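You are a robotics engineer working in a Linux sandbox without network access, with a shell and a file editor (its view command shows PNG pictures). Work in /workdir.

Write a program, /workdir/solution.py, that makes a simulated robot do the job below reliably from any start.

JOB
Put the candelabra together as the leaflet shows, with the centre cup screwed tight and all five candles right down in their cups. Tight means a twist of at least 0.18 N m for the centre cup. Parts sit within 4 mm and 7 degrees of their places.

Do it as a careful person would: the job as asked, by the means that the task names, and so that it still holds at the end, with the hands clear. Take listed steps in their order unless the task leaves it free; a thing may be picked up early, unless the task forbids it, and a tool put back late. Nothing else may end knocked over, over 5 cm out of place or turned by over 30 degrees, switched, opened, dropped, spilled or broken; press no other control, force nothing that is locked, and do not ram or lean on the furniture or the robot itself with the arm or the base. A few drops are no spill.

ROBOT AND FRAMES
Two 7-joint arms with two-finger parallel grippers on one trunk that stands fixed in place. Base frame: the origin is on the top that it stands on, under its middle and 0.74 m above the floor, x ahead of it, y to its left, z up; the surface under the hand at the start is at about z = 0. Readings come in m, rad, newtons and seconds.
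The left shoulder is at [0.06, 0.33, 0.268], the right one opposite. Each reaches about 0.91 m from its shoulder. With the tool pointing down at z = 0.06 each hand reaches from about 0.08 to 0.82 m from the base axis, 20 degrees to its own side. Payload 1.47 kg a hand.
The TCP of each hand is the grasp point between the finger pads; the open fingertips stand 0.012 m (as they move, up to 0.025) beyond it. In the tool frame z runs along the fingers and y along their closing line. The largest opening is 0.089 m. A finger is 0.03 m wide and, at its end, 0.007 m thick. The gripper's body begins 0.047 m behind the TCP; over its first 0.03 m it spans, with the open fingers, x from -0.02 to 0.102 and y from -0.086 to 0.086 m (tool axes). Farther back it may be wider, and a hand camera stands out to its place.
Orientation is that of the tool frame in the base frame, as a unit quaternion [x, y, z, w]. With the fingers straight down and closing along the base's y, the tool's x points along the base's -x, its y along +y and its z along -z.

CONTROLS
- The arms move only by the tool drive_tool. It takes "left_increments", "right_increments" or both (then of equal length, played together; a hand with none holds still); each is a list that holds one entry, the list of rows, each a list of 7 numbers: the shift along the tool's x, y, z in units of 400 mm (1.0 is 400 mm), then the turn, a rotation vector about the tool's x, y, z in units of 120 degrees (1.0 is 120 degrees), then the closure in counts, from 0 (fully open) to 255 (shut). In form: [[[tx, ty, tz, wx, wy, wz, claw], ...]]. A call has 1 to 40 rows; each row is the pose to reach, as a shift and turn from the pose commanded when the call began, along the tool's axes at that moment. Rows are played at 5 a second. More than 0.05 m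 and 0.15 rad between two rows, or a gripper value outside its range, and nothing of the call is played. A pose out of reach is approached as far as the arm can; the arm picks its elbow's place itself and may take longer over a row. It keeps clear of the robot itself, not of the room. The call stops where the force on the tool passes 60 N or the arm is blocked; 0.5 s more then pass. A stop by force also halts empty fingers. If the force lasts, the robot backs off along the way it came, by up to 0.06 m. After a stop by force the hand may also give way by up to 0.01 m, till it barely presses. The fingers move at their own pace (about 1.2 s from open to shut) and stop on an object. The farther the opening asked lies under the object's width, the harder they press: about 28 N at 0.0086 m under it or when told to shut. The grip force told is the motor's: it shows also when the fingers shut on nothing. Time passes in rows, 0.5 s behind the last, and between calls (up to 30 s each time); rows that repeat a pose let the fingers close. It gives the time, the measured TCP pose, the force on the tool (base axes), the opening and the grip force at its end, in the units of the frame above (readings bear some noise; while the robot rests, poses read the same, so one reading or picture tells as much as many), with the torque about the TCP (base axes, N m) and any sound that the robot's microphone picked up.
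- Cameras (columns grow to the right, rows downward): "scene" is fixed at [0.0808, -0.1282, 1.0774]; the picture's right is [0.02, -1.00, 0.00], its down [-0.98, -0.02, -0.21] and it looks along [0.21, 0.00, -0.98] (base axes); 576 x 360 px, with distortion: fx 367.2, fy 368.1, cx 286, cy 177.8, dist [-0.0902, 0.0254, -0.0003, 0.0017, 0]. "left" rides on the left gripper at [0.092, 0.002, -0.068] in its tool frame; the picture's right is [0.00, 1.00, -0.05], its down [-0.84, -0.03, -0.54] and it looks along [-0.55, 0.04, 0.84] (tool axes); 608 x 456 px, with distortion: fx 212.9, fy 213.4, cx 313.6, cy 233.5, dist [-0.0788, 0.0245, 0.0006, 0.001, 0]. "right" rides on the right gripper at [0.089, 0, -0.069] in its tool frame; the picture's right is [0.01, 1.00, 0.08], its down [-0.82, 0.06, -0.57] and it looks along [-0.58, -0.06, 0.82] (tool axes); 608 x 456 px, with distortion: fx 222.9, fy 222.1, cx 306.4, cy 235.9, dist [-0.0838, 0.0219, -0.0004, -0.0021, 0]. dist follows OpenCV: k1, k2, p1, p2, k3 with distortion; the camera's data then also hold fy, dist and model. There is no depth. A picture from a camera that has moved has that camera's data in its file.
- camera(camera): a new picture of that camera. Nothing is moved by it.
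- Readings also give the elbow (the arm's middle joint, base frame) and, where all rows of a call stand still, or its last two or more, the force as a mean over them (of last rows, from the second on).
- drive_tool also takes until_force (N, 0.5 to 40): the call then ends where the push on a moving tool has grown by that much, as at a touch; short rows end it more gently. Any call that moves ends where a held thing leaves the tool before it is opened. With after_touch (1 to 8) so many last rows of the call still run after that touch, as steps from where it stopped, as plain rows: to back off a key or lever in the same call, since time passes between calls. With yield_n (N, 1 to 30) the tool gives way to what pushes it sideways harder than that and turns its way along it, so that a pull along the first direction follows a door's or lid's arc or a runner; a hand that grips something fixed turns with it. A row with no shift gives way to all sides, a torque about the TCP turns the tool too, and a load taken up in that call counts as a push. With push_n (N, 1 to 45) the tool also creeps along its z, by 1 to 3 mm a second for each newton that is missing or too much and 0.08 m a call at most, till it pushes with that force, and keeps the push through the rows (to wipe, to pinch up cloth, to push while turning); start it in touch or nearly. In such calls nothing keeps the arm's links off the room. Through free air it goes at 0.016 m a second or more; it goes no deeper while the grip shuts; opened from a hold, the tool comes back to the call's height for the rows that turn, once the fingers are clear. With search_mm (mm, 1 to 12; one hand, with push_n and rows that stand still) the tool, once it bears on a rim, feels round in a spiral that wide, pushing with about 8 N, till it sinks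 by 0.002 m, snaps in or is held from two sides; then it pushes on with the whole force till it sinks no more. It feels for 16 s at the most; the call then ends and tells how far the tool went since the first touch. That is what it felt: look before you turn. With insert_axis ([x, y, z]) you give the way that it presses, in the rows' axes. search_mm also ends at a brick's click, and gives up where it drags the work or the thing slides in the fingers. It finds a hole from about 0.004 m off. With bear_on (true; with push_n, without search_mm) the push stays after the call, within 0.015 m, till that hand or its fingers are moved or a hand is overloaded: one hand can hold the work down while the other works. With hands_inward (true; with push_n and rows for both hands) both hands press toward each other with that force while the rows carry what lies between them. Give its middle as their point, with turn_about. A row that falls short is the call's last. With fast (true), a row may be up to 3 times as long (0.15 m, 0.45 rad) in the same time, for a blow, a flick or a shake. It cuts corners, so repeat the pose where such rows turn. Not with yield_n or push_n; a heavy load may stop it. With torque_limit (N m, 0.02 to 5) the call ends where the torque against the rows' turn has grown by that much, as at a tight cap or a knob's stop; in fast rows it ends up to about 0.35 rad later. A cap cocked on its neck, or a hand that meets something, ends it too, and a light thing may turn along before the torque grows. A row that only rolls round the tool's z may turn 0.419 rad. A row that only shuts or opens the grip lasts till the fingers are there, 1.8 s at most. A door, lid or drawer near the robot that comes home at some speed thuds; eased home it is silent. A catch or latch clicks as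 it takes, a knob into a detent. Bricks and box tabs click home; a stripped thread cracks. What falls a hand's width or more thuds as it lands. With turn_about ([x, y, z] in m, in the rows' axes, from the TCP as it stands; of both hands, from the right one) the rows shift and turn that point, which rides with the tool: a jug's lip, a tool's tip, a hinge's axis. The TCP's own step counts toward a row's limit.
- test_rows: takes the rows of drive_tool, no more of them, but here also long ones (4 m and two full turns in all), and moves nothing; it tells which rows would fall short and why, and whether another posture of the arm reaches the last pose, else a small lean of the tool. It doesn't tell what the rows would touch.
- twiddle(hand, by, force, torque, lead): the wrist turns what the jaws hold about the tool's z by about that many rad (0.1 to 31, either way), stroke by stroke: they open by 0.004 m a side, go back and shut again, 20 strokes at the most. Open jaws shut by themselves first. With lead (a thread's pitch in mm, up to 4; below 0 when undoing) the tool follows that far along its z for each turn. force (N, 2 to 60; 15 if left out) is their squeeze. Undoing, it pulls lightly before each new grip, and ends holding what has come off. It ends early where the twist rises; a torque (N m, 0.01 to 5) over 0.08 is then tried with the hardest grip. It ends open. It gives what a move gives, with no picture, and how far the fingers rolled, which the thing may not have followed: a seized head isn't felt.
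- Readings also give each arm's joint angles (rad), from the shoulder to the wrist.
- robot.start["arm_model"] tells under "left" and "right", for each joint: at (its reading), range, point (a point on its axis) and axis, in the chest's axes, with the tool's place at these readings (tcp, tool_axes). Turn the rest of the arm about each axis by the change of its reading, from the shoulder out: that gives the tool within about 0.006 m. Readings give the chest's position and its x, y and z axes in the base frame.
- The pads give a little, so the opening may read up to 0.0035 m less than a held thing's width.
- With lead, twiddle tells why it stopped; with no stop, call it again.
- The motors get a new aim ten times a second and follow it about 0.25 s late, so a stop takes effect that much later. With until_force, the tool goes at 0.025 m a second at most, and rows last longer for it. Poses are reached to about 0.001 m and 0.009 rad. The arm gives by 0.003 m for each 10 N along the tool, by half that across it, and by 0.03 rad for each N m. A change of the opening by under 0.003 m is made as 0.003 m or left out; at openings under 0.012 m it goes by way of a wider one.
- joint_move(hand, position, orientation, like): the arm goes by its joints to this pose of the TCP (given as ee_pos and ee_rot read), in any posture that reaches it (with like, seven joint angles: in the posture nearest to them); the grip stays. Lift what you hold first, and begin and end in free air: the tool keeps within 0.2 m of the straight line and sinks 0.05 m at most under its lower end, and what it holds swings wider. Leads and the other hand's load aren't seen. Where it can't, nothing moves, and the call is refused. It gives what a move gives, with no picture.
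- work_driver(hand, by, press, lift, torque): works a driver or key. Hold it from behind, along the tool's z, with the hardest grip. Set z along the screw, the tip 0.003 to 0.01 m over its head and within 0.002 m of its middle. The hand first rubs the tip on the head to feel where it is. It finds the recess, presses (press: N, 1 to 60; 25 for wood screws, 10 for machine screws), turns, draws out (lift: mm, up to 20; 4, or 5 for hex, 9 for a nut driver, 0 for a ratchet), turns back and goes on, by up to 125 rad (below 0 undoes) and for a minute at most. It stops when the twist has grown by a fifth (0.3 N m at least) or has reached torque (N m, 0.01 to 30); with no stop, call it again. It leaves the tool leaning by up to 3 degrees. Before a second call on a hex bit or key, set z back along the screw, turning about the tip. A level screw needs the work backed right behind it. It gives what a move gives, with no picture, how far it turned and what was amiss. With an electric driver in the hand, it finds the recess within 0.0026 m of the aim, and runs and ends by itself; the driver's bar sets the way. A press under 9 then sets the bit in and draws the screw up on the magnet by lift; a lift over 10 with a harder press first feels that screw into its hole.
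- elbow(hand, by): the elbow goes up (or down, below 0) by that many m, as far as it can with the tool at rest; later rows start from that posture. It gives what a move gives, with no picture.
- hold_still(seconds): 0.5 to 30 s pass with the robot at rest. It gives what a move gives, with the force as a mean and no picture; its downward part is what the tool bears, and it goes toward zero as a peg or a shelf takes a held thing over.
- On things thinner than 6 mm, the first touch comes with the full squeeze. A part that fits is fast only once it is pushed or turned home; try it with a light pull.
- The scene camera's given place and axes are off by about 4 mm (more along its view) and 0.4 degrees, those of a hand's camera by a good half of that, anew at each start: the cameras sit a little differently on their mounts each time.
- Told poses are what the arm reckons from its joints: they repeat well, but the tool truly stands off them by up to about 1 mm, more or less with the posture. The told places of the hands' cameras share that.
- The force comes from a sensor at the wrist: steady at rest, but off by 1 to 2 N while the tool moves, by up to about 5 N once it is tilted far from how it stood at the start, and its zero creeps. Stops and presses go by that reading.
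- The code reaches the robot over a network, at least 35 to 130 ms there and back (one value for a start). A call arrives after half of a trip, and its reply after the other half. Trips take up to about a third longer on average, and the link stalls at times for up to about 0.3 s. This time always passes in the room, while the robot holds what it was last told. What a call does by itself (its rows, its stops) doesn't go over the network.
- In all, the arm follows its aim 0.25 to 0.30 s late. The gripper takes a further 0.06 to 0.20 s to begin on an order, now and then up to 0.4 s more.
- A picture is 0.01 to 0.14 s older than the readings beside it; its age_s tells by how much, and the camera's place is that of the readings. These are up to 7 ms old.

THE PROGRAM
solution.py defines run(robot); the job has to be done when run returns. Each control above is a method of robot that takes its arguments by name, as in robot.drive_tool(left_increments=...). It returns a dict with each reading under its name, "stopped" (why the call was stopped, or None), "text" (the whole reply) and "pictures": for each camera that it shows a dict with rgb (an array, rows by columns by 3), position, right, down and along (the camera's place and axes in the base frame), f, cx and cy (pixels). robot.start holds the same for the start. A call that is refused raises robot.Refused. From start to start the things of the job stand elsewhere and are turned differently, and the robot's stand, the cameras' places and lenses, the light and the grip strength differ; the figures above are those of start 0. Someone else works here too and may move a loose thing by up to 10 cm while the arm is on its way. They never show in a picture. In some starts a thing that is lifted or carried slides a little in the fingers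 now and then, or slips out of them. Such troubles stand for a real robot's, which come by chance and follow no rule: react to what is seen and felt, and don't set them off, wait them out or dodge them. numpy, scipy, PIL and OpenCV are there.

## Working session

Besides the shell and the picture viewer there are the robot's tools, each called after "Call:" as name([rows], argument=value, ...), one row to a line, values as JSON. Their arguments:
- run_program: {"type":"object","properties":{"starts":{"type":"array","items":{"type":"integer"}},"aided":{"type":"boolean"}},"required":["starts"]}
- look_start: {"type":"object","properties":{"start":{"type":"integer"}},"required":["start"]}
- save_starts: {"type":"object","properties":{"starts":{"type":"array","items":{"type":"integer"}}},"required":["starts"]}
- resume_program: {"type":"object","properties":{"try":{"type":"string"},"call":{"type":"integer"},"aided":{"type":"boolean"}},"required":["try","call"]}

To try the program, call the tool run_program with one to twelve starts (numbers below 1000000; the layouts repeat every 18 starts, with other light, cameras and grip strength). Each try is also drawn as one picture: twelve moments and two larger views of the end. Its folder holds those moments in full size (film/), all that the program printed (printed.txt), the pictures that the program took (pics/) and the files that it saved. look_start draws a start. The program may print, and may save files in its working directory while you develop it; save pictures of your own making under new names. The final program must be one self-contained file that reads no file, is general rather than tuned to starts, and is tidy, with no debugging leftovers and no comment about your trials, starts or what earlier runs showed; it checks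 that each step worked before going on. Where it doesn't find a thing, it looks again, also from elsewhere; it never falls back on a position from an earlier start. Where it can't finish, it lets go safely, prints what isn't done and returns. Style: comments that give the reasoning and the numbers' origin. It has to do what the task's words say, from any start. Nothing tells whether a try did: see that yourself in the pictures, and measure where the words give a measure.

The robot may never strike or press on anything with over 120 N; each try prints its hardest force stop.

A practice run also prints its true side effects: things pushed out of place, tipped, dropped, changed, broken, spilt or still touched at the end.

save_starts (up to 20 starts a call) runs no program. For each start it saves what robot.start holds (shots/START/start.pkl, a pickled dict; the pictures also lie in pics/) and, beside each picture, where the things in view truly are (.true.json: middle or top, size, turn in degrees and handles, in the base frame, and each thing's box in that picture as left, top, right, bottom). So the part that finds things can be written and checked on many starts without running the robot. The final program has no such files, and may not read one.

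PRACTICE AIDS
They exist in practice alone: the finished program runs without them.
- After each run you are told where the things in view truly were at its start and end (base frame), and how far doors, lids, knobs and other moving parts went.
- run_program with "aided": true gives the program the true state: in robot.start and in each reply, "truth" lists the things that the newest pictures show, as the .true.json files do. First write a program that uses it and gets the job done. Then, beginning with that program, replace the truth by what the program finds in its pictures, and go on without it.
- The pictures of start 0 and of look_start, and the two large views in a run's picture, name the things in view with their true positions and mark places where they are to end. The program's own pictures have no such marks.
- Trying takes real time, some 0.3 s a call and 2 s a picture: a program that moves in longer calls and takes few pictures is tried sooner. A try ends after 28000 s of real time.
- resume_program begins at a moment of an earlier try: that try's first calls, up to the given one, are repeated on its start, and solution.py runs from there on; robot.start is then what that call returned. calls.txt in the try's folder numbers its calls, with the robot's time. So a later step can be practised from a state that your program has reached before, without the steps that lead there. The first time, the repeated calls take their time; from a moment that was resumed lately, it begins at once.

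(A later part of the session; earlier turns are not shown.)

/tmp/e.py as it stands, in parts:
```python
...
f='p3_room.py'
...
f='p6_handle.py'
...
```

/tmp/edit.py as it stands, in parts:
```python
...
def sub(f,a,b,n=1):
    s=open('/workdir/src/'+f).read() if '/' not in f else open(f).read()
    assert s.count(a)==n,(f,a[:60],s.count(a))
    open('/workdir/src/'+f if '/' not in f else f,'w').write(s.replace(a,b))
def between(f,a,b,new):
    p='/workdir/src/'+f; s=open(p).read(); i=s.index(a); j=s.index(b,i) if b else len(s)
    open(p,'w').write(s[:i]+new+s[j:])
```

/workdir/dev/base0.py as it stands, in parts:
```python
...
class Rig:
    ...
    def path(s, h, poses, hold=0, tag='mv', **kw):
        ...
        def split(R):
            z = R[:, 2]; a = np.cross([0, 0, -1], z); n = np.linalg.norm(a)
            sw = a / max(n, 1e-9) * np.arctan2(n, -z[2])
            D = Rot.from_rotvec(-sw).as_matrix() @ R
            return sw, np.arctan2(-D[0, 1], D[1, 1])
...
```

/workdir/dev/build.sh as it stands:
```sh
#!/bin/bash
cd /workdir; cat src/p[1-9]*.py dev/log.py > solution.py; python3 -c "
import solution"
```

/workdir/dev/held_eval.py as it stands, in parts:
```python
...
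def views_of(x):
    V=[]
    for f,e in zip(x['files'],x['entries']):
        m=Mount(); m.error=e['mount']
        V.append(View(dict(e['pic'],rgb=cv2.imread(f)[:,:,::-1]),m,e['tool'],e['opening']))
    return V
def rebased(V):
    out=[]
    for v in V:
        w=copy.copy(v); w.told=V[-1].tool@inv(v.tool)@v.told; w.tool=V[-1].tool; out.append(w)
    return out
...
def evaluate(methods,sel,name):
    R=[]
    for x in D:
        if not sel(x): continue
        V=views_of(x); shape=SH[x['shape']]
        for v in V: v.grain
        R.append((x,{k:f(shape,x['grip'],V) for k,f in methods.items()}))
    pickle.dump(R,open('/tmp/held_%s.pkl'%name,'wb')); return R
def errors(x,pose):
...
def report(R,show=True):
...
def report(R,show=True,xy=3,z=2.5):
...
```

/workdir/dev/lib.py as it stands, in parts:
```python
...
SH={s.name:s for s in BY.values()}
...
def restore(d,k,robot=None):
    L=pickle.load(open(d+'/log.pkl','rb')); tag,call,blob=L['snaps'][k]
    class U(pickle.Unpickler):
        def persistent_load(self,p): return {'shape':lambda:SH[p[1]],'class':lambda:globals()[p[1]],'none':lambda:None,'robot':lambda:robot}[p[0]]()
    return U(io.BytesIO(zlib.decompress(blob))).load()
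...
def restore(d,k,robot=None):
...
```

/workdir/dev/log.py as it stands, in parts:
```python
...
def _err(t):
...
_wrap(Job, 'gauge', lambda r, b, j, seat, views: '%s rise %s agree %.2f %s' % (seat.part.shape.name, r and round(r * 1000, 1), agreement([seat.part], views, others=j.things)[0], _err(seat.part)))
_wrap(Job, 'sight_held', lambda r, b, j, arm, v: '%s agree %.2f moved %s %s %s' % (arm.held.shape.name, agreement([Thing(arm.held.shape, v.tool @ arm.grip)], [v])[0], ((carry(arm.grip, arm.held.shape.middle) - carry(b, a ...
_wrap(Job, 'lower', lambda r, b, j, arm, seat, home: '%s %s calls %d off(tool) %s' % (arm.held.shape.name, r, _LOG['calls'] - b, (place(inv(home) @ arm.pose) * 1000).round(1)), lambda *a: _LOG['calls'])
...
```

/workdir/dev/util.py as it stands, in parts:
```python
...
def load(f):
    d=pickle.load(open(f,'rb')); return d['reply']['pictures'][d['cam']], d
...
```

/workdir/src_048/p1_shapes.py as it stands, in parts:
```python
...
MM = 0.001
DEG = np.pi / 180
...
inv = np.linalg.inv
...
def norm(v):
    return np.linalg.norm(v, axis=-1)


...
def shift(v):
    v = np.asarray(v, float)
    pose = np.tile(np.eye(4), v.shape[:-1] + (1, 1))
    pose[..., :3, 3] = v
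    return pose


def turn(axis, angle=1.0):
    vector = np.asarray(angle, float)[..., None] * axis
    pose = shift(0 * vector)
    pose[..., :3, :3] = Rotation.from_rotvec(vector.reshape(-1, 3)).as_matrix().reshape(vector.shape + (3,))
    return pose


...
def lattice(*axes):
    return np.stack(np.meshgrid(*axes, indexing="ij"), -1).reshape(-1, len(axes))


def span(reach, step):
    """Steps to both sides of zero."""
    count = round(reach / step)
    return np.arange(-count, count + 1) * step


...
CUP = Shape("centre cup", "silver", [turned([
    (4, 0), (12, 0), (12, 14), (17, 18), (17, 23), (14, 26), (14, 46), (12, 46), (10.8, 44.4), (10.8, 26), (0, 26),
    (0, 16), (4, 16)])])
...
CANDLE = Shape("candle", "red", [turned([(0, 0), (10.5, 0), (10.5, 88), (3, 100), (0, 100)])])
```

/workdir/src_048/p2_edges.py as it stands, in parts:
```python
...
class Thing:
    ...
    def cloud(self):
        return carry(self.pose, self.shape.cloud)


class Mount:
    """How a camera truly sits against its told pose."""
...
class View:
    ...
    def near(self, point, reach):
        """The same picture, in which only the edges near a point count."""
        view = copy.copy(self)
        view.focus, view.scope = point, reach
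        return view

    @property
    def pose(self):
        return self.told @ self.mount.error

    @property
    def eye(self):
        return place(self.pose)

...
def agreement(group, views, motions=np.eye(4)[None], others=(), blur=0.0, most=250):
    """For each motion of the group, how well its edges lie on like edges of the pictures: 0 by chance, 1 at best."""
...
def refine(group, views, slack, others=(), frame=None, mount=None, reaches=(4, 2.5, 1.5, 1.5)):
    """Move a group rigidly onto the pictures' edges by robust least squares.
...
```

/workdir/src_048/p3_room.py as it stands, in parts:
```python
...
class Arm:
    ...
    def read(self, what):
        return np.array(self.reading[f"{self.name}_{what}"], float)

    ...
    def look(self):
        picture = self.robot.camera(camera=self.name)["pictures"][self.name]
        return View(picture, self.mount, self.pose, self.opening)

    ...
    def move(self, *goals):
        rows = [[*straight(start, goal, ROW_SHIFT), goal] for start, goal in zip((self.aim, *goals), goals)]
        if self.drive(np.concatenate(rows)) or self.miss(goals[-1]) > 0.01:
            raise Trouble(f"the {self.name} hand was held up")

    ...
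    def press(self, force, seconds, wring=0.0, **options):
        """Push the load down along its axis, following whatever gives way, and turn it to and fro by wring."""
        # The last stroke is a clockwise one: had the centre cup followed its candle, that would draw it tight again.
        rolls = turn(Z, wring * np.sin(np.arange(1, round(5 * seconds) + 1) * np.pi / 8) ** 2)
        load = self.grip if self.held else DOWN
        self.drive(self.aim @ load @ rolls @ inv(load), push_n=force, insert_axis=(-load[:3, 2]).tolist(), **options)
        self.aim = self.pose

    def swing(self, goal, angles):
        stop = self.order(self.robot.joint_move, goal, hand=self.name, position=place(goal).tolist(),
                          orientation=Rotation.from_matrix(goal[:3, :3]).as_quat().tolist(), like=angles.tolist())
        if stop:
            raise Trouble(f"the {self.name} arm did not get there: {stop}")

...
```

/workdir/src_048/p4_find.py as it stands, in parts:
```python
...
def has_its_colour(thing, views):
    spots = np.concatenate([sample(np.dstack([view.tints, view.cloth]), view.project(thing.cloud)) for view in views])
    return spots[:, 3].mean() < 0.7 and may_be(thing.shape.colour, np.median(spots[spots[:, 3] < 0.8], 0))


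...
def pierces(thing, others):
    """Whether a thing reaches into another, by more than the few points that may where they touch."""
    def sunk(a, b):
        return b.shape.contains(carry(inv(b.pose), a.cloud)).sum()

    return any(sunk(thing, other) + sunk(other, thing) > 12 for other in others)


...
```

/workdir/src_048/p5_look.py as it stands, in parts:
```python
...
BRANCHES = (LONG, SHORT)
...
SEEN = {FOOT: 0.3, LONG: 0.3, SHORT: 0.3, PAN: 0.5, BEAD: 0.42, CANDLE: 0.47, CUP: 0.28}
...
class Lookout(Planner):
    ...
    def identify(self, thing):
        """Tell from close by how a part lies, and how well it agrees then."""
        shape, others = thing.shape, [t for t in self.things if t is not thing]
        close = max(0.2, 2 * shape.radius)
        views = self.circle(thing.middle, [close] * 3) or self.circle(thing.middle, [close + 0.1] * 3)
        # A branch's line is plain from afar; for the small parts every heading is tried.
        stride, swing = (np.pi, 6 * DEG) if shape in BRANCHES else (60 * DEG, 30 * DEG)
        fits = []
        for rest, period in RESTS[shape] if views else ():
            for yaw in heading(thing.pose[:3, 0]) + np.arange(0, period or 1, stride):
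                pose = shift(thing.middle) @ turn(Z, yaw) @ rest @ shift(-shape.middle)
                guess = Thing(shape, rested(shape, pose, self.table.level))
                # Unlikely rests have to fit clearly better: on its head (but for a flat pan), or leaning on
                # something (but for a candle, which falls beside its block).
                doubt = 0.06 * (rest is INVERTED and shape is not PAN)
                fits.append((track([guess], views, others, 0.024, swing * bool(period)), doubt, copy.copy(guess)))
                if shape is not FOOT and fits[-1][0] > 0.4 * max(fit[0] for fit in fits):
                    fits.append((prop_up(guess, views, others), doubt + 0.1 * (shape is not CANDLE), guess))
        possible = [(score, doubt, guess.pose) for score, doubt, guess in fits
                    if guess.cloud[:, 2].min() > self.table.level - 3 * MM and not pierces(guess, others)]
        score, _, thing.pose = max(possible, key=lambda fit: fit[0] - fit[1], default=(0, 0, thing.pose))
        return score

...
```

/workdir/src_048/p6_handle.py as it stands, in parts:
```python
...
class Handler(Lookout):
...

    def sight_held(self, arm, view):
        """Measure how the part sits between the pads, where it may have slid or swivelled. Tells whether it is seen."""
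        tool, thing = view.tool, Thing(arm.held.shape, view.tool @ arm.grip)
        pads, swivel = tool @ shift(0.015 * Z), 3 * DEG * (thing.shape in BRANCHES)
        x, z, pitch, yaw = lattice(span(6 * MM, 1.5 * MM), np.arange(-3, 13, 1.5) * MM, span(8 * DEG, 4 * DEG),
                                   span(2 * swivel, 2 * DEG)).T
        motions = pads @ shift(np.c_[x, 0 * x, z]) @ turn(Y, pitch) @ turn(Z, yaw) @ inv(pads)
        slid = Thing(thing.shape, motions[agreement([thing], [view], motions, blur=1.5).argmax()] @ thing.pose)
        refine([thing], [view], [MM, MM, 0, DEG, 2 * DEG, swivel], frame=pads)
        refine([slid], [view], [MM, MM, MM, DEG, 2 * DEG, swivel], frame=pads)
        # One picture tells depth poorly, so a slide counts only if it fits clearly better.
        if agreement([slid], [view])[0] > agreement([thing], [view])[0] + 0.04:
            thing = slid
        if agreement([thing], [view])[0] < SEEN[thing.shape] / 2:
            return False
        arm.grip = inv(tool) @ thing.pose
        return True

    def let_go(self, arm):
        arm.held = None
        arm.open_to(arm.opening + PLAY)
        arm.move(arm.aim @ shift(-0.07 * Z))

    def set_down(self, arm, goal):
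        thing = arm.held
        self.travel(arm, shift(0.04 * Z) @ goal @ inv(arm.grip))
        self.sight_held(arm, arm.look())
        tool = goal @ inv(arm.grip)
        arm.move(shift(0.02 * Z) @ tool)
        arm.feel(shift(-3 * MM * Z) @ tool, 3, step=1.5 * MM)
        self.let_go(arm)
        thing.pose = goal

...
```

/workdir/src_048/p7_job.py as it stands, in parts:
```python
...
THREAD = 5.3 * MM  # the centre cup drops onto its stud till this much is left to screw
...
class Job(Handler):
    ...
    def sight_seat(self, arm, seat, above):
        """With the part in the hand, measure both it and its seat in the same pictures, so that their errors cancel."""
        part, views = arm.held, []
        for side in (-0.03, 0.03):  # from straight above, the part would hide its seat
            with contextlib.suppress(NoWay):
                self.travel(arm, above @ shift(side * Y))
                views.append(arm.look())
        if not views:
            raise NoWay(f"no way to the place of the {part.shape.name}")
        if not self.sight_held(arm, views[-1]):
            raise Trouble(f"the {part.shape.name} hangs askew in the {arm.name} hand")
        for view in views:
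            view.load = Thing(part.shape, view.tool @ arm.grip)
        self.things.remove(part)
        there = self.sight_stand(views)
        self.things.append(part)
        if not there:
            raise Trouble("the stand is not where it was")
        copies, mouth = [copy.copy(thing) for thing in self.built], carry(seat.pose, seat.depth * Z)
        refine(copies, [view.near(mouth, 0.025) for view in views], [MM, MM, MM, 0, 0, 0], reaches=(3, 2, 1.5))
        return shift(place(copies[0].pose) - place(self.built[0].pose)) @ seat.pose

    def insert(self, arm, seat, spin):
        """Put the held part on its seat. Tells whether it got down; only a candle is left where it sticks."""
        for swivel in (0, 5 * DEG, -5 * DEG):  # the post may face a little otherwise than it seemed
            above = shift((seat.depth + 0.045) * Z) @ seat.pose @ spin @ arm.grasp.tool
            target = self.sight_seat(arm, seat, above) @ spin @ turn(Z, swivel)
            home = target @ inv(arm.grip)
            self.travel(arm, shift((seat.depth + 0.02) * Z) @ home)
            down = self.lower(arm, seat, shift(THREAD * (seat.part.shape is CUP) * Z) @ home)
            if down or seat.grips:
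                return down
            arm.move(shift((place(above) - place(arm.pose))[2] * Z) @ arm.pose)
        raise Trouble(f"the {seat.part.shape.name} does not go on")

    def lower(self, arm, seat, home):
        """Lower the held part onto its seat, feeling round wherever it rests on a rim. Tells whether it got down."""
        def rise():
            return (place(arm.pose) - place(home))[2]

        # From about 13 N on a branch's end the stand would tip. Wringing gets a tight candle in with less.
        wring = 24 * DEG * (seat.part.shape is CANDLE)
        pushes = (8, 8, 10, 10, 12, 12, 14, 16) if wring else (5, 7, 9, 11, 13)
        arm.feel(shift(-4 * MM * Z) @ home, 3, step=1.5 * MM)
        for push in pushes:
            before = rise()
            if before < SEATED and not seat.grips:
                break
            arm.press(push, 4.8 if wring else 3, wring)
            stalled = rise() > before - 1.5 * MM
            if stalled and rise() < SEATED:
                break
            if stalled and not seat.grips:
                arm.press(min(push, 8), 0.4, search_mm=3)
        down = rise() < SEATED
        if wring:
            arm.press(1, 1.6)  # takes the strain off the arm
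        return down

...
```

```bash
cd /workdir && cat dev/edit.py && cat > /tmp/e1.py <<'E'
exec(open('dev/edit.py').read())
sub('p5_look.py','''        possible = [(score, doubt, guess.pose) for score, doubt, guess in fits
                    if guess.cloud[:, 2].min() > self.table.level - 3 * MM and not pierces(guess, others)]
''','''        possible = [(score, doubt, guess.pose) for score, doubt, guess in fits
                    if guess.cloud[:, 2].min() > self.table.level - 3 * MM and not pierces(guess, others)
                    and (shape.colour == "silver" or has_its_colour(guess, views))]  # silver mirrors what is near
''')
E
python3 /tmp/e1.py; cat > /tmp/h7.py <<'E'
exec(open('dev/lib.py').read())
for d,ks in [('043_start300',148),('043_start305',313),('043_start305',333),('043_start305',340),('043_start309',215),('043_start305',125),('043_start304',171),('051_start1020',179),('051_start1020',425),('051_start1020',475),('051_start1020',502),('051_start1020',711)][int(sys.argv[1])::2]:
    d='runs/'+d; ks=range(ks,ks+3)
    E=pickle.load(open(d+'/log.pkl','rb'))['views']
    fs=[f for f in sorted(glob.glob(d+'/pics/*.png'),key=lambda f:int(os.path.basename(f).split('_')[0])) if '/000_' not in f and 'scene' not in f][-len(E):]
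    V=[]
    for k in ks:
        mm=Mount(); mm.error=E[k]['mount']; V.append(View(dict(E[k]['pic'],rgb=cv2.imread(fs[k])[:,:,::-1]),mm,E[k]['tool'],E[k]['opening']))
    job,_=restore(d,0); job.things=[Thing(SH[n],p) for n,p,_ in E[ks[-1]]['things']]; job.circle=lambda *a:V
    t=job.things[-1]; print(d,ks,t.shape.name,job.identify(t),t.middle)
E
export OMP_NUM_THREADS=1 OPENBLAS_NUM_THREADS=1; python3 /tmp/h7.py 0 & python3 /tmp/h7.py 1; wait; grep -B1 -n '^\* find candle' runs/051_start1020/printed.txt | grep identify | cut -c1-100
```

```text
import sys
def sub(f,a,b,n=1):
    s=open('/workdir/src/'+f).read() if '/' not in f else open(f).read()
    assert s.count(a)==n,(f,a[:60],s.count(a))
    open('/workdir/src/'+f if '/' not in f else f,'w').write(s.replace(a,b))
def between(f,a,b,new):
    p='/workdir/src/'+f; s=open(p).read(); i=s.index(a); j=s.index(b,i) if b else len(s)
    open(p,'w').write(s[:i]+new+s[j:])
runs/043_start305 range(313, 316) candle 0.937102322690402 [0.54 0.07 0.  ]
runs/043_start305 range(340, 343) candle 0.9235206269506825 [0.55 0.11 0.01]
runs/043_start305 range(125, 128) bead 0 [0.33 0.63 0.01]
runs/051_start1020 range(179, 182) candle 0.24544435463068764 [0.84 0.66 0.02]
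runs/051_start1020 range(475, 478) candle 0 [0.77 0.7  0.01]
runs/051_start1020 range(711, 714) candle 0 [0.72 0.74 0.01]
runs/043_start300 range(148, 151) candle 0.8932848726242132 [0.5  0.07 0.01]
runs/043_start305 range(333, 336) candle 0.8639118945431954 [ 0.54  0.1  -0.  ]
runs/043_start309 range(215, 218) candle 0.9040703585553242 [ 0.32 -0.44  0.02]
runs/043_start304 range(171, 174) bead 0 [0.05 0.02 0.01]
runs/051_start1020 range(425, 428) candle 0.3170870873151532 [0.85 0.68 0.04]
runs/051_start1020 range(502, 505) candle 0.15335613933215636 [0.75 0.75 0.03]
517-* identify candle 0.66 err [-0.2 -0.   1.2] tilt 0.0/0 (8.9s)
813-* identify candle 0.68 err [ 289.1  500.  -142. ] tilt 72.8/3 (11.4s)
888-* identify candle 0.62 err [281.5 504.9 -97.8] tilt 82.4/3 (15.7s)
1025-* identify candle 0.57 err [249.6 531.  -98.3] tilt 77.6/3 (16.5s)
1099-* identify candle 0.56 err [ 287.3  501.3 -102.3] tilt 77.8/3 (14.8s)
1236-* identify candle 0.62 err [214.5 559.3 -99.4] tilt 76.8/3 (14.0s)
1309-* identify candle 0.52 err [ 185.3  583.8 -107.4] tilt 66.0/3 (15.1s)
1392-* identify candle 0.49 err [ 196.7  580.9 -123.1] tilt 138.4/3 (14.8s)
1472-* identify candle 0.58 err [ 156.   608.3 -109.5] tilt 128.8/3 (12.8s)
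1547-* identify candle 0.53 err [ 290.2  498.9 -100.2] tilt 82.5/3 (15.3s)
1692-* identify candle 0.54 err [ 219.1  557.5 -103.8] tilt 81.4/3 (14.1s)
1770-* identify candle 0.51 err [177.3 589.3 -87.5] tilt 61.2/3 (14.1s)
1850-* identify candle 0.51 err [174.5 591.5 -85.6] tilt 61.3/3 (16.4s)
1995-* identify candle 0.58 err [ 219.9  557.9 -105. ] tilt 58.3/3 (14.3s)
2067-* identify candle 0.58 err [ 285.9  502.4 -100.7] tilt 69.3/3 (16.4s)
2145-* identify candle 0.59 err [ 185.   585.7 -110.2] tilt 65.3/3 (11.1s)
2228-* identify candle 0.55 err [ 171.3  596.9 -105.9] tilt 64.1/3 (14.6s)
2311-* identify candle 0.49 err [ 177.7  592.7 -107.4] tilt 63.2/3 (13.7s)
2392-* identify candle 0.57 err [ 192.5  578.6 -102.9] tilt 78.9/3 (14.3s)
2471-* identify candle 0.51 err [188.5 580.5 -86.9] tilt 59.2/3 (14.0s)
2556-* identify candle 0.60 err [ 182.   587.4 -103. ] tilt 78.1/3 (13.1s)
```

```bash
cd /workdir && cat > /tmp/h8.py <<'E'
exec(open('dev/held_eval.py').read())
for x in D:
    if x['shape']!='candle' and x['off'][2]>0.0038 and x['true']['tilt']<=2:
        V=rebased(views_of(x)); t=Thing(SH[x['shape']],V[-1].tool@x['grip'])
        print(x['run'],x['shape'],len(V),x['off']*1000)
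        for blur in (1.5,1.0):
            print('   ',agreement([t],V,shift(-np.arange(0,10,1.5)[:,None]*MM*Z),blur=blur))
E
python3 /tmp/h8.py
```

```text
runs/021_start5 drip pan 1 [-1.67 -0.17  4.24]
    [0.56 0.66 0.66 0.57 0.48 0.41 0.35]
    [0.56 0.69 0.7  0.57 0.48 0.41 0.35]
runs/021_start7 centre cup 2 [ 0.7  -0.21  4.24]
    [0.16 0.33 0.35 0.2  0.12 0.09 0.06]
    [0.14 0.35 0.37 0.19 0.12 0.08 0.06]
runs/024_start16 long branch 2 [0.7  0.35 5.84]
    [0.2  0.28 0.37 0.44 0.42 0.37 0.31]
    [0.21 0.29 0.39 0.48 0.46 0.39 0.33]
runs/024_start16 short branch 2 [0.42 0.38 4.84]
    [0.28 0.33 0.34 0.34 0.28 0.23 0.2 ]
    [0.3  0.35 0.36 0.36 0.3  0.24 0.2 ]
runs/024_start3 short branch 1 [ 0.57 -0.89  5.55]
    [0.18 0.25 0.31 0.34 0.3  0.24 0.21]
    [0.18 0.25 0.32 0.37 0.31 0.23 0.21]
runs/024_start32 short branch 1 [0.83 0.08 6.14]
    [0.19 0.25 0.34 0.41 0.41 0.37 0.3 ]
    [0.19 0.26 0.36 0.44 0.44 0.4  0.32]
runs/027_start3 short branch 1 [ 0.6  -0.5   5.64]
    [0.09 0.13 0.17 0.22 0.22 0.16 0.13]
    [0.1  0.14 0.17 0.23 0.23 0.16 0.13]
runs/027_start6 long branch 2 [-0.29  0.11  5.84]
    [0.38 0.38 0.39 0.37 0.34 0.29 0.25]
    [0.42 0.42 0.42 0.41 0.36 0.31 0.25]
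runs/027_start7 short branch 2 [1.07 0.33 4.1 ]
    [0.11 0.15 0.21 0.19 0.11 0.06 0.03]
    [0.12 0.15 0.23 0.2  0.1  0.06 0.03]
runs/043_start304 short branch 2 [ 0.69 -0.34  4.34]
    [0.19 0.25 0.29 0.26 0.23 0.19 0.16]
    [0.19 0.25 0.3  0.27 0.23 0.19 0.16]
runs/044_start402 long branch 2 [ 0.46 -0.38  5.48]
    [0.36 0.39 0.43 0.46 0.44 0.4  0.38]
    [0.38 0.41 0.46 0.5  0.47 0.42 0.4 ]
runs/044_start411 short branch 2 [0.9  0.17 4.14]
    [0.27 0.36 0.4  0.36 0.29 0.25 0.21]
    [0.28 0.38 0.44 0.37 0.31 0.26 0.22]
runs/051_start1023 short branch 2 [-0.85 -0.21  5.44]
    [0.16 0.2  0.27 0.31 0.28 0.23 0.19]
    [0.16 0.21 0.28 0.33 0.29 0.24 0.2 ]
```

```bash
cd /workdir && cat >> dev/held_eval.py <<'E'
def new3(shape,grip,views,ph=0.02,pp=0.02,pz=0.01,ps=1):
    tool, thing = views[-1].tool, Thing(shape, views[-1].tool @ grip)
    pads, swivel = tool @ shift(0.015 * Z), 3 * DEG * (thing.shape in BRANCHES)
    x, z, pitch, yaw = lattice(span(6 * MM, 1.5 * MM), np.arange(-6, 16, 1.5) * MM, span(8 * DEG, 4 * DEG), span(2 * swivel, 2 * DEG)).T
    motions = pads @ shift(np.c_[x, 0 * x, z]) @ turn(Y, pitch) @ turn(Z, yaw) @ inv(pads)
    s=agreement([thing], views, motions, blur=1.5)
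    w=np.c_[x,0*x,z]@tool[:3,:3].T
    out={}
    for name,(pz_,zs) in dict(p=(pz/len(views),1),q=(pz/len(views),0.5)).items():
        pen=norm(w*(ph,ph,pz_))/MM+pp*abs(pitch)/DEG
        k=(s-pen).argmax(); slid=Thing(shape,motions[k] @ thing.pose)
        refine([slid], views, [MM, MM, zs*MM, DEG, ps * DEG, swivel], frame=pads)
        out[name]=slid.pose,(s[pen==0].max(),s[k])
    pen=norm(w*(ph,ph,0))/MM+pp*abs(pitch)/DEG
    k=(s-pen).argmax(); slid=Thing(shape,motions[k] @ thing.pose)
    refine([slid], views, [MM, MM, MM, DEG, ps * DEG, swivel], frame=pads)
    refine([thing], views, [MM, MM, 0, DEG, ps * DEG, swivel], frame=pads)
    a,b=agreement([thing],views,np.array([np.eye(4),slid.pose@inv(thing.pose)]))
    out['r']=(slid if b>a+0.02+norm(slid.middle-thing.middle)*5 else thing).pose,(a,b)
    return out
def evaluate3(f,sel,name):
    R=[(x,f(SH[x['shape']],x['grip'],rebased(views_of(x)))) for x in D if sel(x)]
    pickle.dump(R,open('/tmp/held_%s.pkl'%name,'wb')); return R
E
cat > /tmp/h2.py <<'E'
exec(open('dev/held_eval.py').read())
if sys.argv[1]=='c':
  for n in (2,1):
    R=evaluate3(new3,lambda x:len(x['ks'])==n and x['shape']=='candle','a%d'%n)
    report(R,xy=3 if n==2 else 20,z=2.5 if n==2 else 4)
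else:
  R=evaluate3(new3,lambda x:len(x['ks'])==2 and x['shape']!='candle' and (x['shape']!='drip pan' or x['ks'][0]%2),'o')
  report(R,xy=2.5,z=2)
E
export OMP_NUM_THREADS=1 OPENBLAS_NUM_THREADS=1; python3 /tmp/h2.py c > /tmp/o2 2>&1 & python3 /tmp/h2.py o > /tmp/o4 2>&1; wait; cat /tmp/o2 /tmp/o4
```

```text
candle        p        n 422 med [1.28 0.04 0.79 0.5 ] sd [0.75 0.57 1.21 0.28] bad 2
         027_start39 [127, 128] [-1.8 -0.6 19.2  1.5] true off [-0.5 -0.1 19.1] [0.46 0.46]
         044_start400 [75, 76] [ 2.1 -0.9 -1.9  0.8] true off [1.7 0.4 1.1] [0.52 0.57]
candle        q        n 422 med [1.32 0.04 0.71 0.48] sd [0.74 0.57 1.19 0.28] bad 2
         027_start39 [127, 128] [-2.  -0.6 19.1  1.5] true off [-0.5 -0.1 19.1] [0.46 0.46]
         044_start400 [75, 76] [ 2.2 -0.9 -2.3  0.9] true off [1.7 0.4 1.1] [0.52 0.57]
candle        r        n 422 med [1.32 0.04 0.7  0.53] sd [0.67 0.58 1.11 0.39] bad 2
         023_start6 [94, 95] [ 0.6 -0.1  4.4  1.6] true off [0.7 0.3 4.4] [0.81 0.81]
         027_start39 [127, 128] [-1.9 -0.6 19.1  1.5] true off [-0.5 -0.1 19.1] [0.5  0.58]
candle        p        n 185 med [ 1.45 -0.08  0.88  0.49] sd [1.53 0.55 1.11 0.33] bad 2
         044_start406 [136] [ 1.3  0.2 -3.4  0.9] true off [ 3.6  0.6 -1.8] [0.65 0.65]
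         051_start1018 [122] [10.6 -1.4 -4.5  1.6] true off [  9.9   0.5 -13.6] [0.52 0.65]
candle        q        n 185 med [ 1.47 -0.07  0.91  0.5 ] sd [1.77 0.55 1.18 0.42] bad 3
         027_start39 [110] [11.5  1.2 -4.   1. ] true off [  9.2   0.1 -15.1] [0.35 0.55]
         044_start406 [136] [ 1.3  0.2 -3.7  1. ] true off [ 3.6  0.6 -1.8] [0.65 0.65]
         051_start1018 [122] [13.6 -0.8 -6.8  1.2] true off [  9.9   0.5 -13.6] [0.52 0.65]
candle        r        n 185 med [ 1.49 -0.08  0.94  0.57] sd [1.64 0.55 1.33 0.7 ] bad 7
         027_start39 [110] [11.4  1.2 -4.   1.1] true off [  9.2   0.1 -15.1] [0.36 0.6 ]
         033_start205 [88] [-0.8  0.7 -4.2  0.4] true off [-0.7 -0.5 -0.1] [0.79 0.84]
         044_start406 [136] [ 1.3  0.2 -4.2  1. ] true off [ 3.6  0.6 -1.8] [0.79 0.78]
         044_start406 [154] [ 0.4 -0.8 -4.7  0.7] true off [0.6 0.5 1.7] [0.7  0.82]
         051_start1018 [90] [-0.   0.8 -6.   0.6] true off [ 0.1 -1.2  0.7] [0.72 0.81]
         051_start1018 [122] [11.6 -1.1 -5.3  2.3] true off [  9.9   0.5 -13.6] [0.8  0.74]
         051_start1019 [84] [ 0.6 -0.7 -3.1  0.5] true off [1.1 0.4 1.8] [0.68 0.79]
long branch   p        n 94 med [ 0.57 -0.01  0.77  0.4 ] sd [0.54 0.53 0.83 0.22] bad 2
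         027_start6 [73, 74] [-0.1 -0.1  6.   0.2] true off [-0.3  0.1  5.8] [0.38 0.38]
         033_start204 [100, 101] [ 0.3 -1.4  3.1  0.5] true off [0.5 1.2 2.3] [0.49 0.49]
long branch   q        n 94 med [ 0.57 -0.01  0.76  0.4 ] sd [0.54 0.53 0.83 0.22] bad 2
         027_start6 [73, 74] [-0.1 -0.1  6.   0.3] true off [-0.3  0.1  5.8] [0.38 0.38]
         033_start204 [100, 101] [ 0.3 -1.4  3.1  0.5] true off [0.5 1.2 2.3] [0.49 0.49]
long branch   r        n 94 med [ 0.58 -0.01  0.74  0.41] sd [0.55 0.54 0.78 0.24] bad 1
         027_start6 [73, 74] [-0.1 -0.1  5.8  0.3] true off [-0.3  0.1  5.8] [0.48 0.45]
short branch  p        n 90 med [ 0.66 -0.08  0.97  0.42] sd [0.64 0.58 0.62 0.31] bad 1
         033_start205 [51, 52] [-0.6  2.5  0.5  2.2] true off [-0.6 -1.  -0.2] [0.26 0.26]
short branch  q        n 90 med [ 0.66 -0.08  0.96  0.42] sd [0.64 0.58 0.62 0.31] bad 1
         033_start205 [51, 52] [-0.5  2.5  0.4  2.2] true off [-0.6 -1.  -0.2] [0.26 0.26]
short branch  r        n 90 med [ 0.69 -0.07  0.84  0.44] sd [0.64 0.56 0.62 0.25] bad 1
         033_start204 [108, 109] [-0.1  0.3  2.8  0.8] true off [-0.1  0.1  1.9] [0.47 0.54]
bead          p        n 83 med [0.8  0.08 0.65 0.33] sd [0.59 0.46 0.66 0.17] bad 1
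         033_start204 [104, 105] [ 0.2 -0.2  3.1  0.6] true off [ 0.2 -0.   2.8] [0.65 0.65]
bead          q        n 83 med [0.74 0.08 0.69 0.35] sd [0.59 0.46 0.63 0.18] bad 1
         033_start204 [104, 105] [ 0.2 -0.2  3.   0.6] true off [ 0.2 -0.   2.8] [0.65 0.65]
bead          r        n 83 med [0.9  0.07 0.64 0.41] sd [0.68 0.47 0.58 0.21] bad 1
         033_start204 [104, 105] [ 0.5 -0.2  2.8  0.6] true off [ 0.2 -0.   2.8] [0.8  0.79]
drip pan      p        n 142 med [0.75 0.03 0.6  0.33] sd [0.57 0.57 0.71 0.17] bad 2
         033_start204 [121, 122] [ 0.7 -0.4  2.6  0.4] true off [0.5 0.6 2.6] [0.64 0.64]
         033_start205 [63, 64] [ 1.2  2.9 -1.   0.2] true off [ 0.2 -0.7 -0.8] [0.38 0.38]
drip pan      q        n 142 med [0.71 0.03 0.58 0.34] sd [0.57 0.57 0.71 0.19] bad 1
         033_start205 [63, 64] [ 1.2  2.9 -1.   0.3] true off [ 0.2 -0.7 -0.8] [0.38 0.38]
drip pan      r        n 142 med [1.15 0.01 0.19 0.45] sd [0.71 0.57 0.57 0.29] bad 2
         033_start204 [121, 122] [ 0.8 -0.4  2.5  0.3] true off [0.5 0.6 2.6] [0.76 0.76]
         033_start205 [63, 64] [ 0.7  2.9 -0.7  0.2] true off [ 0.2 -0.7 -0.8] [0.68 0.69]
centre cup    p        n 90 med [-0.84  0.02  1.31  1.27] sd [0.72 0.63 0.66 0.41] bad 1
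         033_start204 [112, 113] [-0.8  0.4  3.5  1.2] true off [ 0.8 -0.1  2.2] [0.45 0.45]
centre cup    q        n 90 med [-0.71 -0.03  1.25  1.28] sd [0.71 0.63 0.64 0.43] bad 1
         033_start204 [112, 113] [-0.5  0.5  3.3  1.1] true off [ 0.8 -0.1  2.2] [0.45 0.45]
centre cup    r        n 90 med [-0.26  0.    0.85  1.2 ] sd [0.86 0.63 0.71 0.5 ] bad 1
         033_start204 [112, 113] [-0.8  0.4  3.5  1.2] true off [ 0.8 -0.1  2.2] [0.62 0.67]
```

```bash
cd /workdir && cat > /tmp/e1.py <<'E'
exec(open('dev/edit.py').read())
sub('p2_edges.py','''        view.focus, view.scope = point, reach
        return view
''','''        view.focus, view.scope = point, reach
        return view

    def carried(self, tool):
        """The same picture as if taken with the hand at that pose, which holds true for what is in the hand."""
        view = copy.copy(self)
        view.tool, view.told = tool, tool @ inv(self.tool) @ self.told
        return view
''')
between('p6_handle.py','    def sight_held(','    def let_go(','''    def sight_held(self, arm, views):
        """Measure how the part sits between the pads, where it may have slid or swivelled. Tells whether it is seen."""
        tool, thing = arm.pose, Thing(arm.held.shape, arm.pose @ arm.grip)
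        views = [view.carried(tool) for view in views]
        pads, swivel = tool @ shift(0.015 * Z), 3 * DEG * (thing.shape in BRANCHES)
        x, z, pitch, yaw = lattice(span(6 * MM, 1.5 * MM), np.arange(-6, 16, 1.5) * MM, span(8 * DEG, 4 * DEG),
                                   span(2 * swivel, 2 * DEG)).T
        slides = np.c_[x, 0 * x, z]
        motions = pads @ shift(slides) @ turn(Y, pitch) @ turn(Z, yaw) @ inv(pads)
        # From the hand's own camera many mixes of these look alike, so each mm or degree has to add 0.02 to the
        # agreement. Less will do for a slide the way the weight pulls, above all against more than one background.
        doubts = 0.02 * (norm(slides @ tool[:3, :3].T * (1, 1, 0.5 / len(views))) / MM + abs(pitch) / DEG)
        thing.pose = motions[(agreement([thing], views, motions, blur=1.5) - doubts).argmax()] @ thing.pose
        refine([thing], views, [MM, MM, MM / 2, DEG, DEG, swivel], frame=pads)
        if agreement([thing], views)[0] < SEEN[thing.shape] / 2:
            return False
        arm.grip = inv(tool) @ thing.pose
        return True

''')
sub('p6_handle.py','self.sight_held(arm, arm.look())','self.sight_held(arm, [arm.look()])')
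sub('p7_job.py','self.sight_held(arm, views[-1])','self.sight_held(arm, views)')
sub('p7_job.py','''            down = self.lower(arm, seat, shift(THREAD * (seat.part.shape is CUP) * Z) @ home)
            if down or seat.grips:
                return down
''','''            weight = -arm.read("ft_force")[2]
            down = self.lower(arm, seat, shift(THREAD * (seat.part.shape is CUP) * Z) @ home)
            if down or seat.part.shape is CANDLE and arm.tug() > weight + 2.5:  # five times the sensor's scatter
                return down
''')
sub('p7_job.py','''                arm.press(min(push, 8), 0.4, search_mm=3)
''','''                arm.press(min(push, 8), 0.4, search_mm=3)
                if wring and not seat.grips:  # more pushing on the rim would swivel the candle in the fingers
                    break
''')
sub('p3_room.py','''    def swing(self, goal, angles):''','''    def tug(self):
        """Pull at the load, by hardly more than the arm gives. Tells how much the hand bore."""
        start = self.aim
        self.move(shift(4 * MM * Z) @ start)
        borne = -self.read("ft_force")[2]
        self.move(start)
        return borne

    def swing(self, goal, angles):''')
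sub('/workdir/dev/log.py',"agreement([Thing(arm.held.shape, v.tool @ arm.grip)], [v])[0]","agreement([Thing(arm.held.shape, v[-1].tool @ arm.grip)], v[-1:])[0]")
sub('/workdir/dev/log.py',"_err(Thing(arm.held.shape, v.tool @ arm.grip))","_err(Thing(arm.held.shape, v[-1].tool @ arm.grip))")
E
python3 /tmp/e1.py; awk 'length>120' src/*.py; cat dev/resume.py; cat dev/build_inject.sh
```

```text
# usage: resume.py RUN SNAP  -> solution.py that carries on from that snapshot
import sys,pickle,base64,subprocess
subprocess.run('/workdir/dev/build.sh')
L=pickle.load(open(sys.argv[1]+'/log.pkl','rb')); tag,call,blob=L['snaps'][int(sys.argv[2])]
open('/workdir/solution.py','a').write(f'''
import base64 as _b64
_BLOB = {base64.b64encode(blob)!r}
def _jinit(self, robot):
    SH = {{s.name: s for s in (FOOT, *KIT)}}
    class U(_pk.Unpickler):
        def persistent_load(s, p): return {{'shape':lambda:SH[p[1]],'class':lambda:globals()[p[1]],'none':lambda:None,'robot':lambda:robot}}[p[0]]()
    job, extra = U(_io.BytesIO(_zlib.decompress(_b64.b64decode(_BLOB)))).load()
    self.__dict__.update(job.__dict__); _LOG_JOB[:] = [self]; _LOG['calls'] = {call}
Job.__init__ = _jinit
Job.prepare = lambda self: None
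''' + (open(sys.argv[3]).read() if len(sys.argv)>3 else ''))
print('resume at call',call,tag)
#!/bin/bash
# build_inject.sh SPARED GROUPS
cd /workdir; dev/build.sh; printf '\n_SPARED=%s\n_GROUPS=%s\n' "$1" "$2" >> solution.py; cat dev/inject.py >> solution.py; python3 -c "import solution"
```

```bash
cd /workdir && cat > /tmp/x1.py <<'E'

_sh = Job.sight_held; _N = [0]; _G = [None]
def _sh2(self, arm, views):
    if _G[0] is not None and _G[0][0] is arm.held: arm.grip = _G[0][1]
    _G[0] = None
    r = _sh(self, arm, views); _N[0] += 1
    if _N[0] == 1: _G[0] = (arm.held, arm.grip); arm.grip = shift([0.009, 0, 0.008]) @ arm.grip; print('* FAKE rim')
    if _N[0] == 3: _G[0] = (arm.held, arm.grip); arm.grip = shift([0, 0, -0.017]) @ arm.grip; print('* FAKE slide')
    return r
Job.sight_held = _sh2
E
python3 dev/resume.py runs/051_start1020 21 /tmp/x1.py
```

```text
resume at call 460 advance
```

Call:
resume_program(try="051_start1020", call=460, aided=true)

```text
start 1020: the program ran to its end; ended at 1469 s after 143 calls; force stops 0; side effects: none; picture: runs/052_start1020/film.png
truly, at the start (base frame, m): long branch middle [0.626, 0.25, 0.018], turned -146.0 degrees; spacer bead middle [0.521, 0.395, 0.008], turned 9.0 degrees; short branch middle [0.415, -0.139, 0.018], turned -76.0 degrees; drip pan middle [0.245, 0.119, 0.002], turned 137.0 degrees; drip pan middle [0.482, 0.513, 0.002], turned -172.0 degrees; drip pan middle [0.589, 0.46, 0.002], turned 114.0 degrees; drip pan middle [0.396, 0.289, 0.002], turned 19.0 degrees; red candle middle [0.276, 0.016, 0.051], turned -144.0 degrees; red candle middle [0.233, -0.025, 0.051], turned 92.0 degrees; red candle middle [0.189, -0.066, 0.051], turned -163.0 degrees; red candle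 middle [0.296, -0.048, 0.051], turned -42.0 degrees; red candle middle [0.252, -0.089, 0.051], turned 98.0 degrees; centre cup middle [0.43, 0.011, 0.02], turned -134.0 degrees; candelabra foot middle [0.406, 0.147, 0.077], turned -70.0 degrees; candle holder block middle [0.253, -0.047, 0.009], turned -137.0 degrees; leaflet middle [0.794, 0.161, 0.129], turned -122.0 degrees
truly, at the end (base frame, m): long branch middle [0.408, 0.143, 0.112], turned -164.0 degrees; spacer bead middle [0.408, 0.143, 0.118], turned -42.0 degrees; short branch middle [0.408, 0.144, 0.15], turned 106.0 degrees; drip pan middle [0.518, 0.175, 0.115], turned 177.0 degrees; drip pan middle [0.432, 0.062, 0.153], turned -128.0 degrees; drip pan middle [0.384, 0.226, 0.153], turned 62.0 degrees; drip pan middle [0.297, 0.111, 0.115], turned -10.0 degrees; red candle middle [0.297, 0.111, 0.163], turned -42.0 degrees; red candle middle [0.384, 0.228, 0.202], turned 91.0 degrees; red candle middle [0.407, 0.142, 0.222], turned 13.0 degrees; red candle middle [0.52, 0.175, 0.164], turned 110.0 degrees; red candle middle [0.432, 0.065, 0.202], turned -178.0 degrees; centre cup middle [0.408, 0.143, 0.168], turned 64.0 degrees; silver polish tin middle [0.363, -0.502, 0.048], turned -156.0 degrees
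                                                                                                                                                                                                                                                                                                                                                                                                                                                                                                                                                                                                                                                                                                                                                                                                                                                                                                                                                                                                                                                                                                                                                                                                                                                                                                                                                                                                                                                                                                                                                                                                                                                                                                                                                                                                                                                                                                                                                                                                                                                                                                                                                                                                                                                                                                                                                                                                                                                                                                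                                                                         
cpu 62 calls 603 views 31
```

```bash
cd /workdir && grep -E 'lower|tug|FAKE|TROUBLE|gauge|sight_held|let_go|together|Not done' runs/052_start1020/printed.txt | sed -e 's/ q \[[^]]*\]//' -e 's/ M \[[^]]*\]//' -e 's/ e \[[^]]*\]//' -e 's/  */ /g' | cut -c1-135
```

```text
* sight_held candle agree 0.56 moved [-2.6 0.2 1.1] [ 0. 0.4 -0. ] err [-1.5 -1.7 -0.2] tilt 0.4/0 (0.1s)
* FAKE rim
 [476] feel<lower<insert l [372.1 222.7 254.9] yaw -116.1 lean 0.4 F [ 0. -0.2 -0.3] op 20.7 t 1137.3 STOP stopped in row 22 (left hand
 [477] press<lower<insert l [374. 221.8 255. ] yaw -116.1 lean 0.9 F [ 1.5 -2. 6.3] op 20.7 t 1142.8 
 [478] press<lower<insert l [374. 221.8 255. ] yaw -116.2 lean 1.2 F [ 2.1 -2.1 5.6] op 20.7 t 1148.2 
 [479] press<lower<insert l [375.1 221. 255. ] yaw -116.1 lean 1.4 F [ 2.1 -2.1 9.1] op 20.7 t 1153.6 
 [480] press<lower<insert l [375.3 221.5 254.9] yaw -116.2 lean 1.1 F [ 2.1 -1.5 9.1] op 20.7 t 1159.0 
 [481] press<lower<insert l [375. 221.9 254.6] yaw -116.1 lean 1.3 F [3. 1. 9.1] op 20.7 t 1164.5 
 [482] press<lower<insert l [375.1 221.5 254.5] yaw -116.2 lean 1.2 F [ 2.3 -2.2 10.4] op 20.7 t 1169.9 
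 [483] press<lower<insert l [375.8 222.2 254.6] yaw -116.4 lean 1.3 F [ 3.4 0. 11.9] op 20.7 t 1175.3 
 [484] press<lower<insert l [376. 221. 254.5] yaw -116.2 lean 1.6 F [ 3.2 -2.2 14.9] op 20.7 t 1180.8 
 [485] press<lower<insert l [372. 222.5 254.5] yaw -116.2 lean 0.3 F [ 0.2 -0.2 -0.3] op 20.7 t 1183.0 
* lower candle False calls 10 off(tool) [ -0.3 -0. -10.7] (0.2s)
 [486] move<tug<insert l [372. 222.6 258.3] yaw -116.2 lean 0.3 F [ 0.3 -0.3 -1.5] op 20.7 t 1184.2 
 [487] move<tug<insert l [372.3 222.5 254.5] yaw -116.2 lean 0.3 F [ 0. -0.2 0.4] op 20.7 t 1185.2 
* sight_held candle agree 0.60 moved [-1.5 -0. 1. ] [ 0.1 -0.5 -0. ] err [-1.9 -3.2 -1.7] tilt 0.3/2 (0.1s)
 [494] feel<lower<insert l [376.1 232.2 253.4] yaw -111.5 lean 0.2 F [ 0.3 -1.1 -0.6] op 20.7 t 1197.7 STOP stopped in row 20 (left han
 [495] press<lower<insert l [376.4 231.9 234.8] yaw -111.0 lean 0.4 F [-1.1 -2. 6.3] op 20.7 t 1203.1 
 [496] press<lower<insert l [376.6 232.1 234.7] yaw -111.1 lean 0.3 F [-1.4 -1.4 6.5] op 20.7 t 1208.5 
 [497] press<lower<insert l [376.5 232.1 234.8] yaw -111.2 lean 0.4 F [ 0.3 -1. 1.6] op 20.7 t 1210.7 
* lower candle True calls 4 off(tool) [-0.6 0.4 2.8] (0.1s)
 [498] open_to<let_go<advance l [376.1 232.8 234.2] yaw -111.2 lean 0.4 F [ 0.3 -0.2 -1. ] op 40.7 t 1212.2 
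 [499] move<let_go<advance l [375.8 232.5 304.8] yaw -111.2 lean 0.4 F [ 0.2 -0.2 -1.2] op 40.7 t 1213.8 
* gauge candle rise -2.9 agree 0.58 err [-0.6 -1.7 0.5] tilt 1.1/4 (0.6s)
 TROUBLE the candle slipped out of the left hand [snap 12]
* sight_held candle agree 0.63 moved [-1.2 0. 0.3] [-0.3 0.1 -0. ] err [-0.1 1.8 0.1] tilt 0.5/0 (0.2s)
* FAKE slide
 [548] feel<lower<insert l [428.7 65.5 253.1] yaw 85.8 lean 0.7 F [-0.1 0.9 -1.4] op 20.7 t 1320.2 STOP stopped in row 6 (left hand): t
 [549] press<lower<insert l [429.2 64.8 235.1] yaw 86.1 lean 0.5 F [-2.3 2.8 7. ] op 20.7 t 1325.6 
 [550] press<lower<insert l [429.2 64.6 235.1] yaw 86.3 lean 0.8 F [-1.3 2.1 7.8] op 20.7 t 1331.1 
 [551] press<lower<insert l [431.8 65.8 235. ] yaw 85.8 lean 0.7 F [-1.2 0.6 5.9] op 20.7 t 1347.9 {'the left tool went since the first
 [552] press<lower<insert l [431.6 65.9 235. ] yaw 85.7 lean 0.8 F [ 1.7 -2.2 0.6] op 20.7 t 1350.1 
* lower candle False calls 5 off(tool) [ -1. -3.3 -16.3] (0.1s)
 [553] move<tug<insert l [430.3 66.2 235.2] yaw 85.7 lean 0.6 F [ 2.2 -3.5 -4.8] op 20.7 t 1351.1 
 [554] move<tug<insert l [431.2 66.1 235.5] yaw 85.7 lean 0.4 F [-1.3 -2.2 -3.6] op 20.7 t 1352.2 
 [555] open_to<let_go<advance l [432.8 67.3 237.2] yaw 85.7 lean 0.9 F [ 0.1 -0.2 -1.3] op 40.7 t 1353.6 
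 [556] move<let_go<advance l [431.9 66.8 307.2] yaw 85.7 lean 0.9 F [ 0.2 -0.2 -1.3] op 40.7 t 1355.2 
 TROUBLE the candle does not sit in its place [snap 15]
* gauge candle rise -0.6 agree 0.52 err [-0.8 0.3 0.4] tilt 3.8/4 (2.0s)
* sight_held candle agree 0.80 moved [-1.3 0.4 0.3] [-0.2 -0.3 -0. ] err [0.2 0.5 1. ] tilt 0.7/1 (0.2s)
 [587] feel<lower<insert l [407.1 142.9 272.8] yaw 40.9 lean 0.3 F [ 0.9 0.6 -1. ] op 20.7 t 1419.9 STOP stopped in row 19 (left hand):
 [588] press<lower<insert l [407.1 142.6 255.3] yaw 41.5 lean 0.3 F [0.1 3.3 6.9] op 20.7 t 1425.3 
 [589] press<lower<insert l [407.4 142.7 255.2] yaw 41.5 lean 0.4 F [-0.9 3.8 8.5] op 20.7 t 1430.8 
 [590] press<lower<insert l [407.1 142.6 255.2] yaw 41.3 lean 0.4 F [1.5 2. 1.8] op 20.7 t 1433.0 
* lower candle True calls 4 off(tool) [-0.8 -0.5 1.2] (0.1s)
 [591] open_to<let_go<advance l [407. 142.5 255.2] yaw 41.3 lean 0.4 F [ 0.2 -0.3 -1.5] op 40.7 t 1434.8 
 [592] move<let_go<advance l [406.1 142.8 324.1] yaw 41.0 lean 0.5 F [ 0.3 -0.3 -1.5] op 40.7 t 1436.5 
* gauge candle rise -3.0 agree 0.65 err [0.2 1.2 0.5] tilt 0.5/2 (0.7s)
* gauge candle rise -2.1 agree 0.64 err [-0.9 0. 1.5] tilt 0.6/0 (2.1s)
* gauge candle rise -2.1 agree 0.65 err [0. 0. 0.5] tilt 2.8/2 (2.0s)
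* gauge candle rise -0.7 agree 0.68 err [-0.2 -0. 0.4] tilt 3.6/3 (2.0s)
* gauge candle rise -0.9 agree 0.64 err [-0.9 -0.3 0.4] tilt 3.8/4 (2.1s)
* gauge candle rise -0.6 agree 0.59 err [-0.9 -0.1 0.5] tilt 1.7/2 (2.1s)
The candelabra is put together.
```

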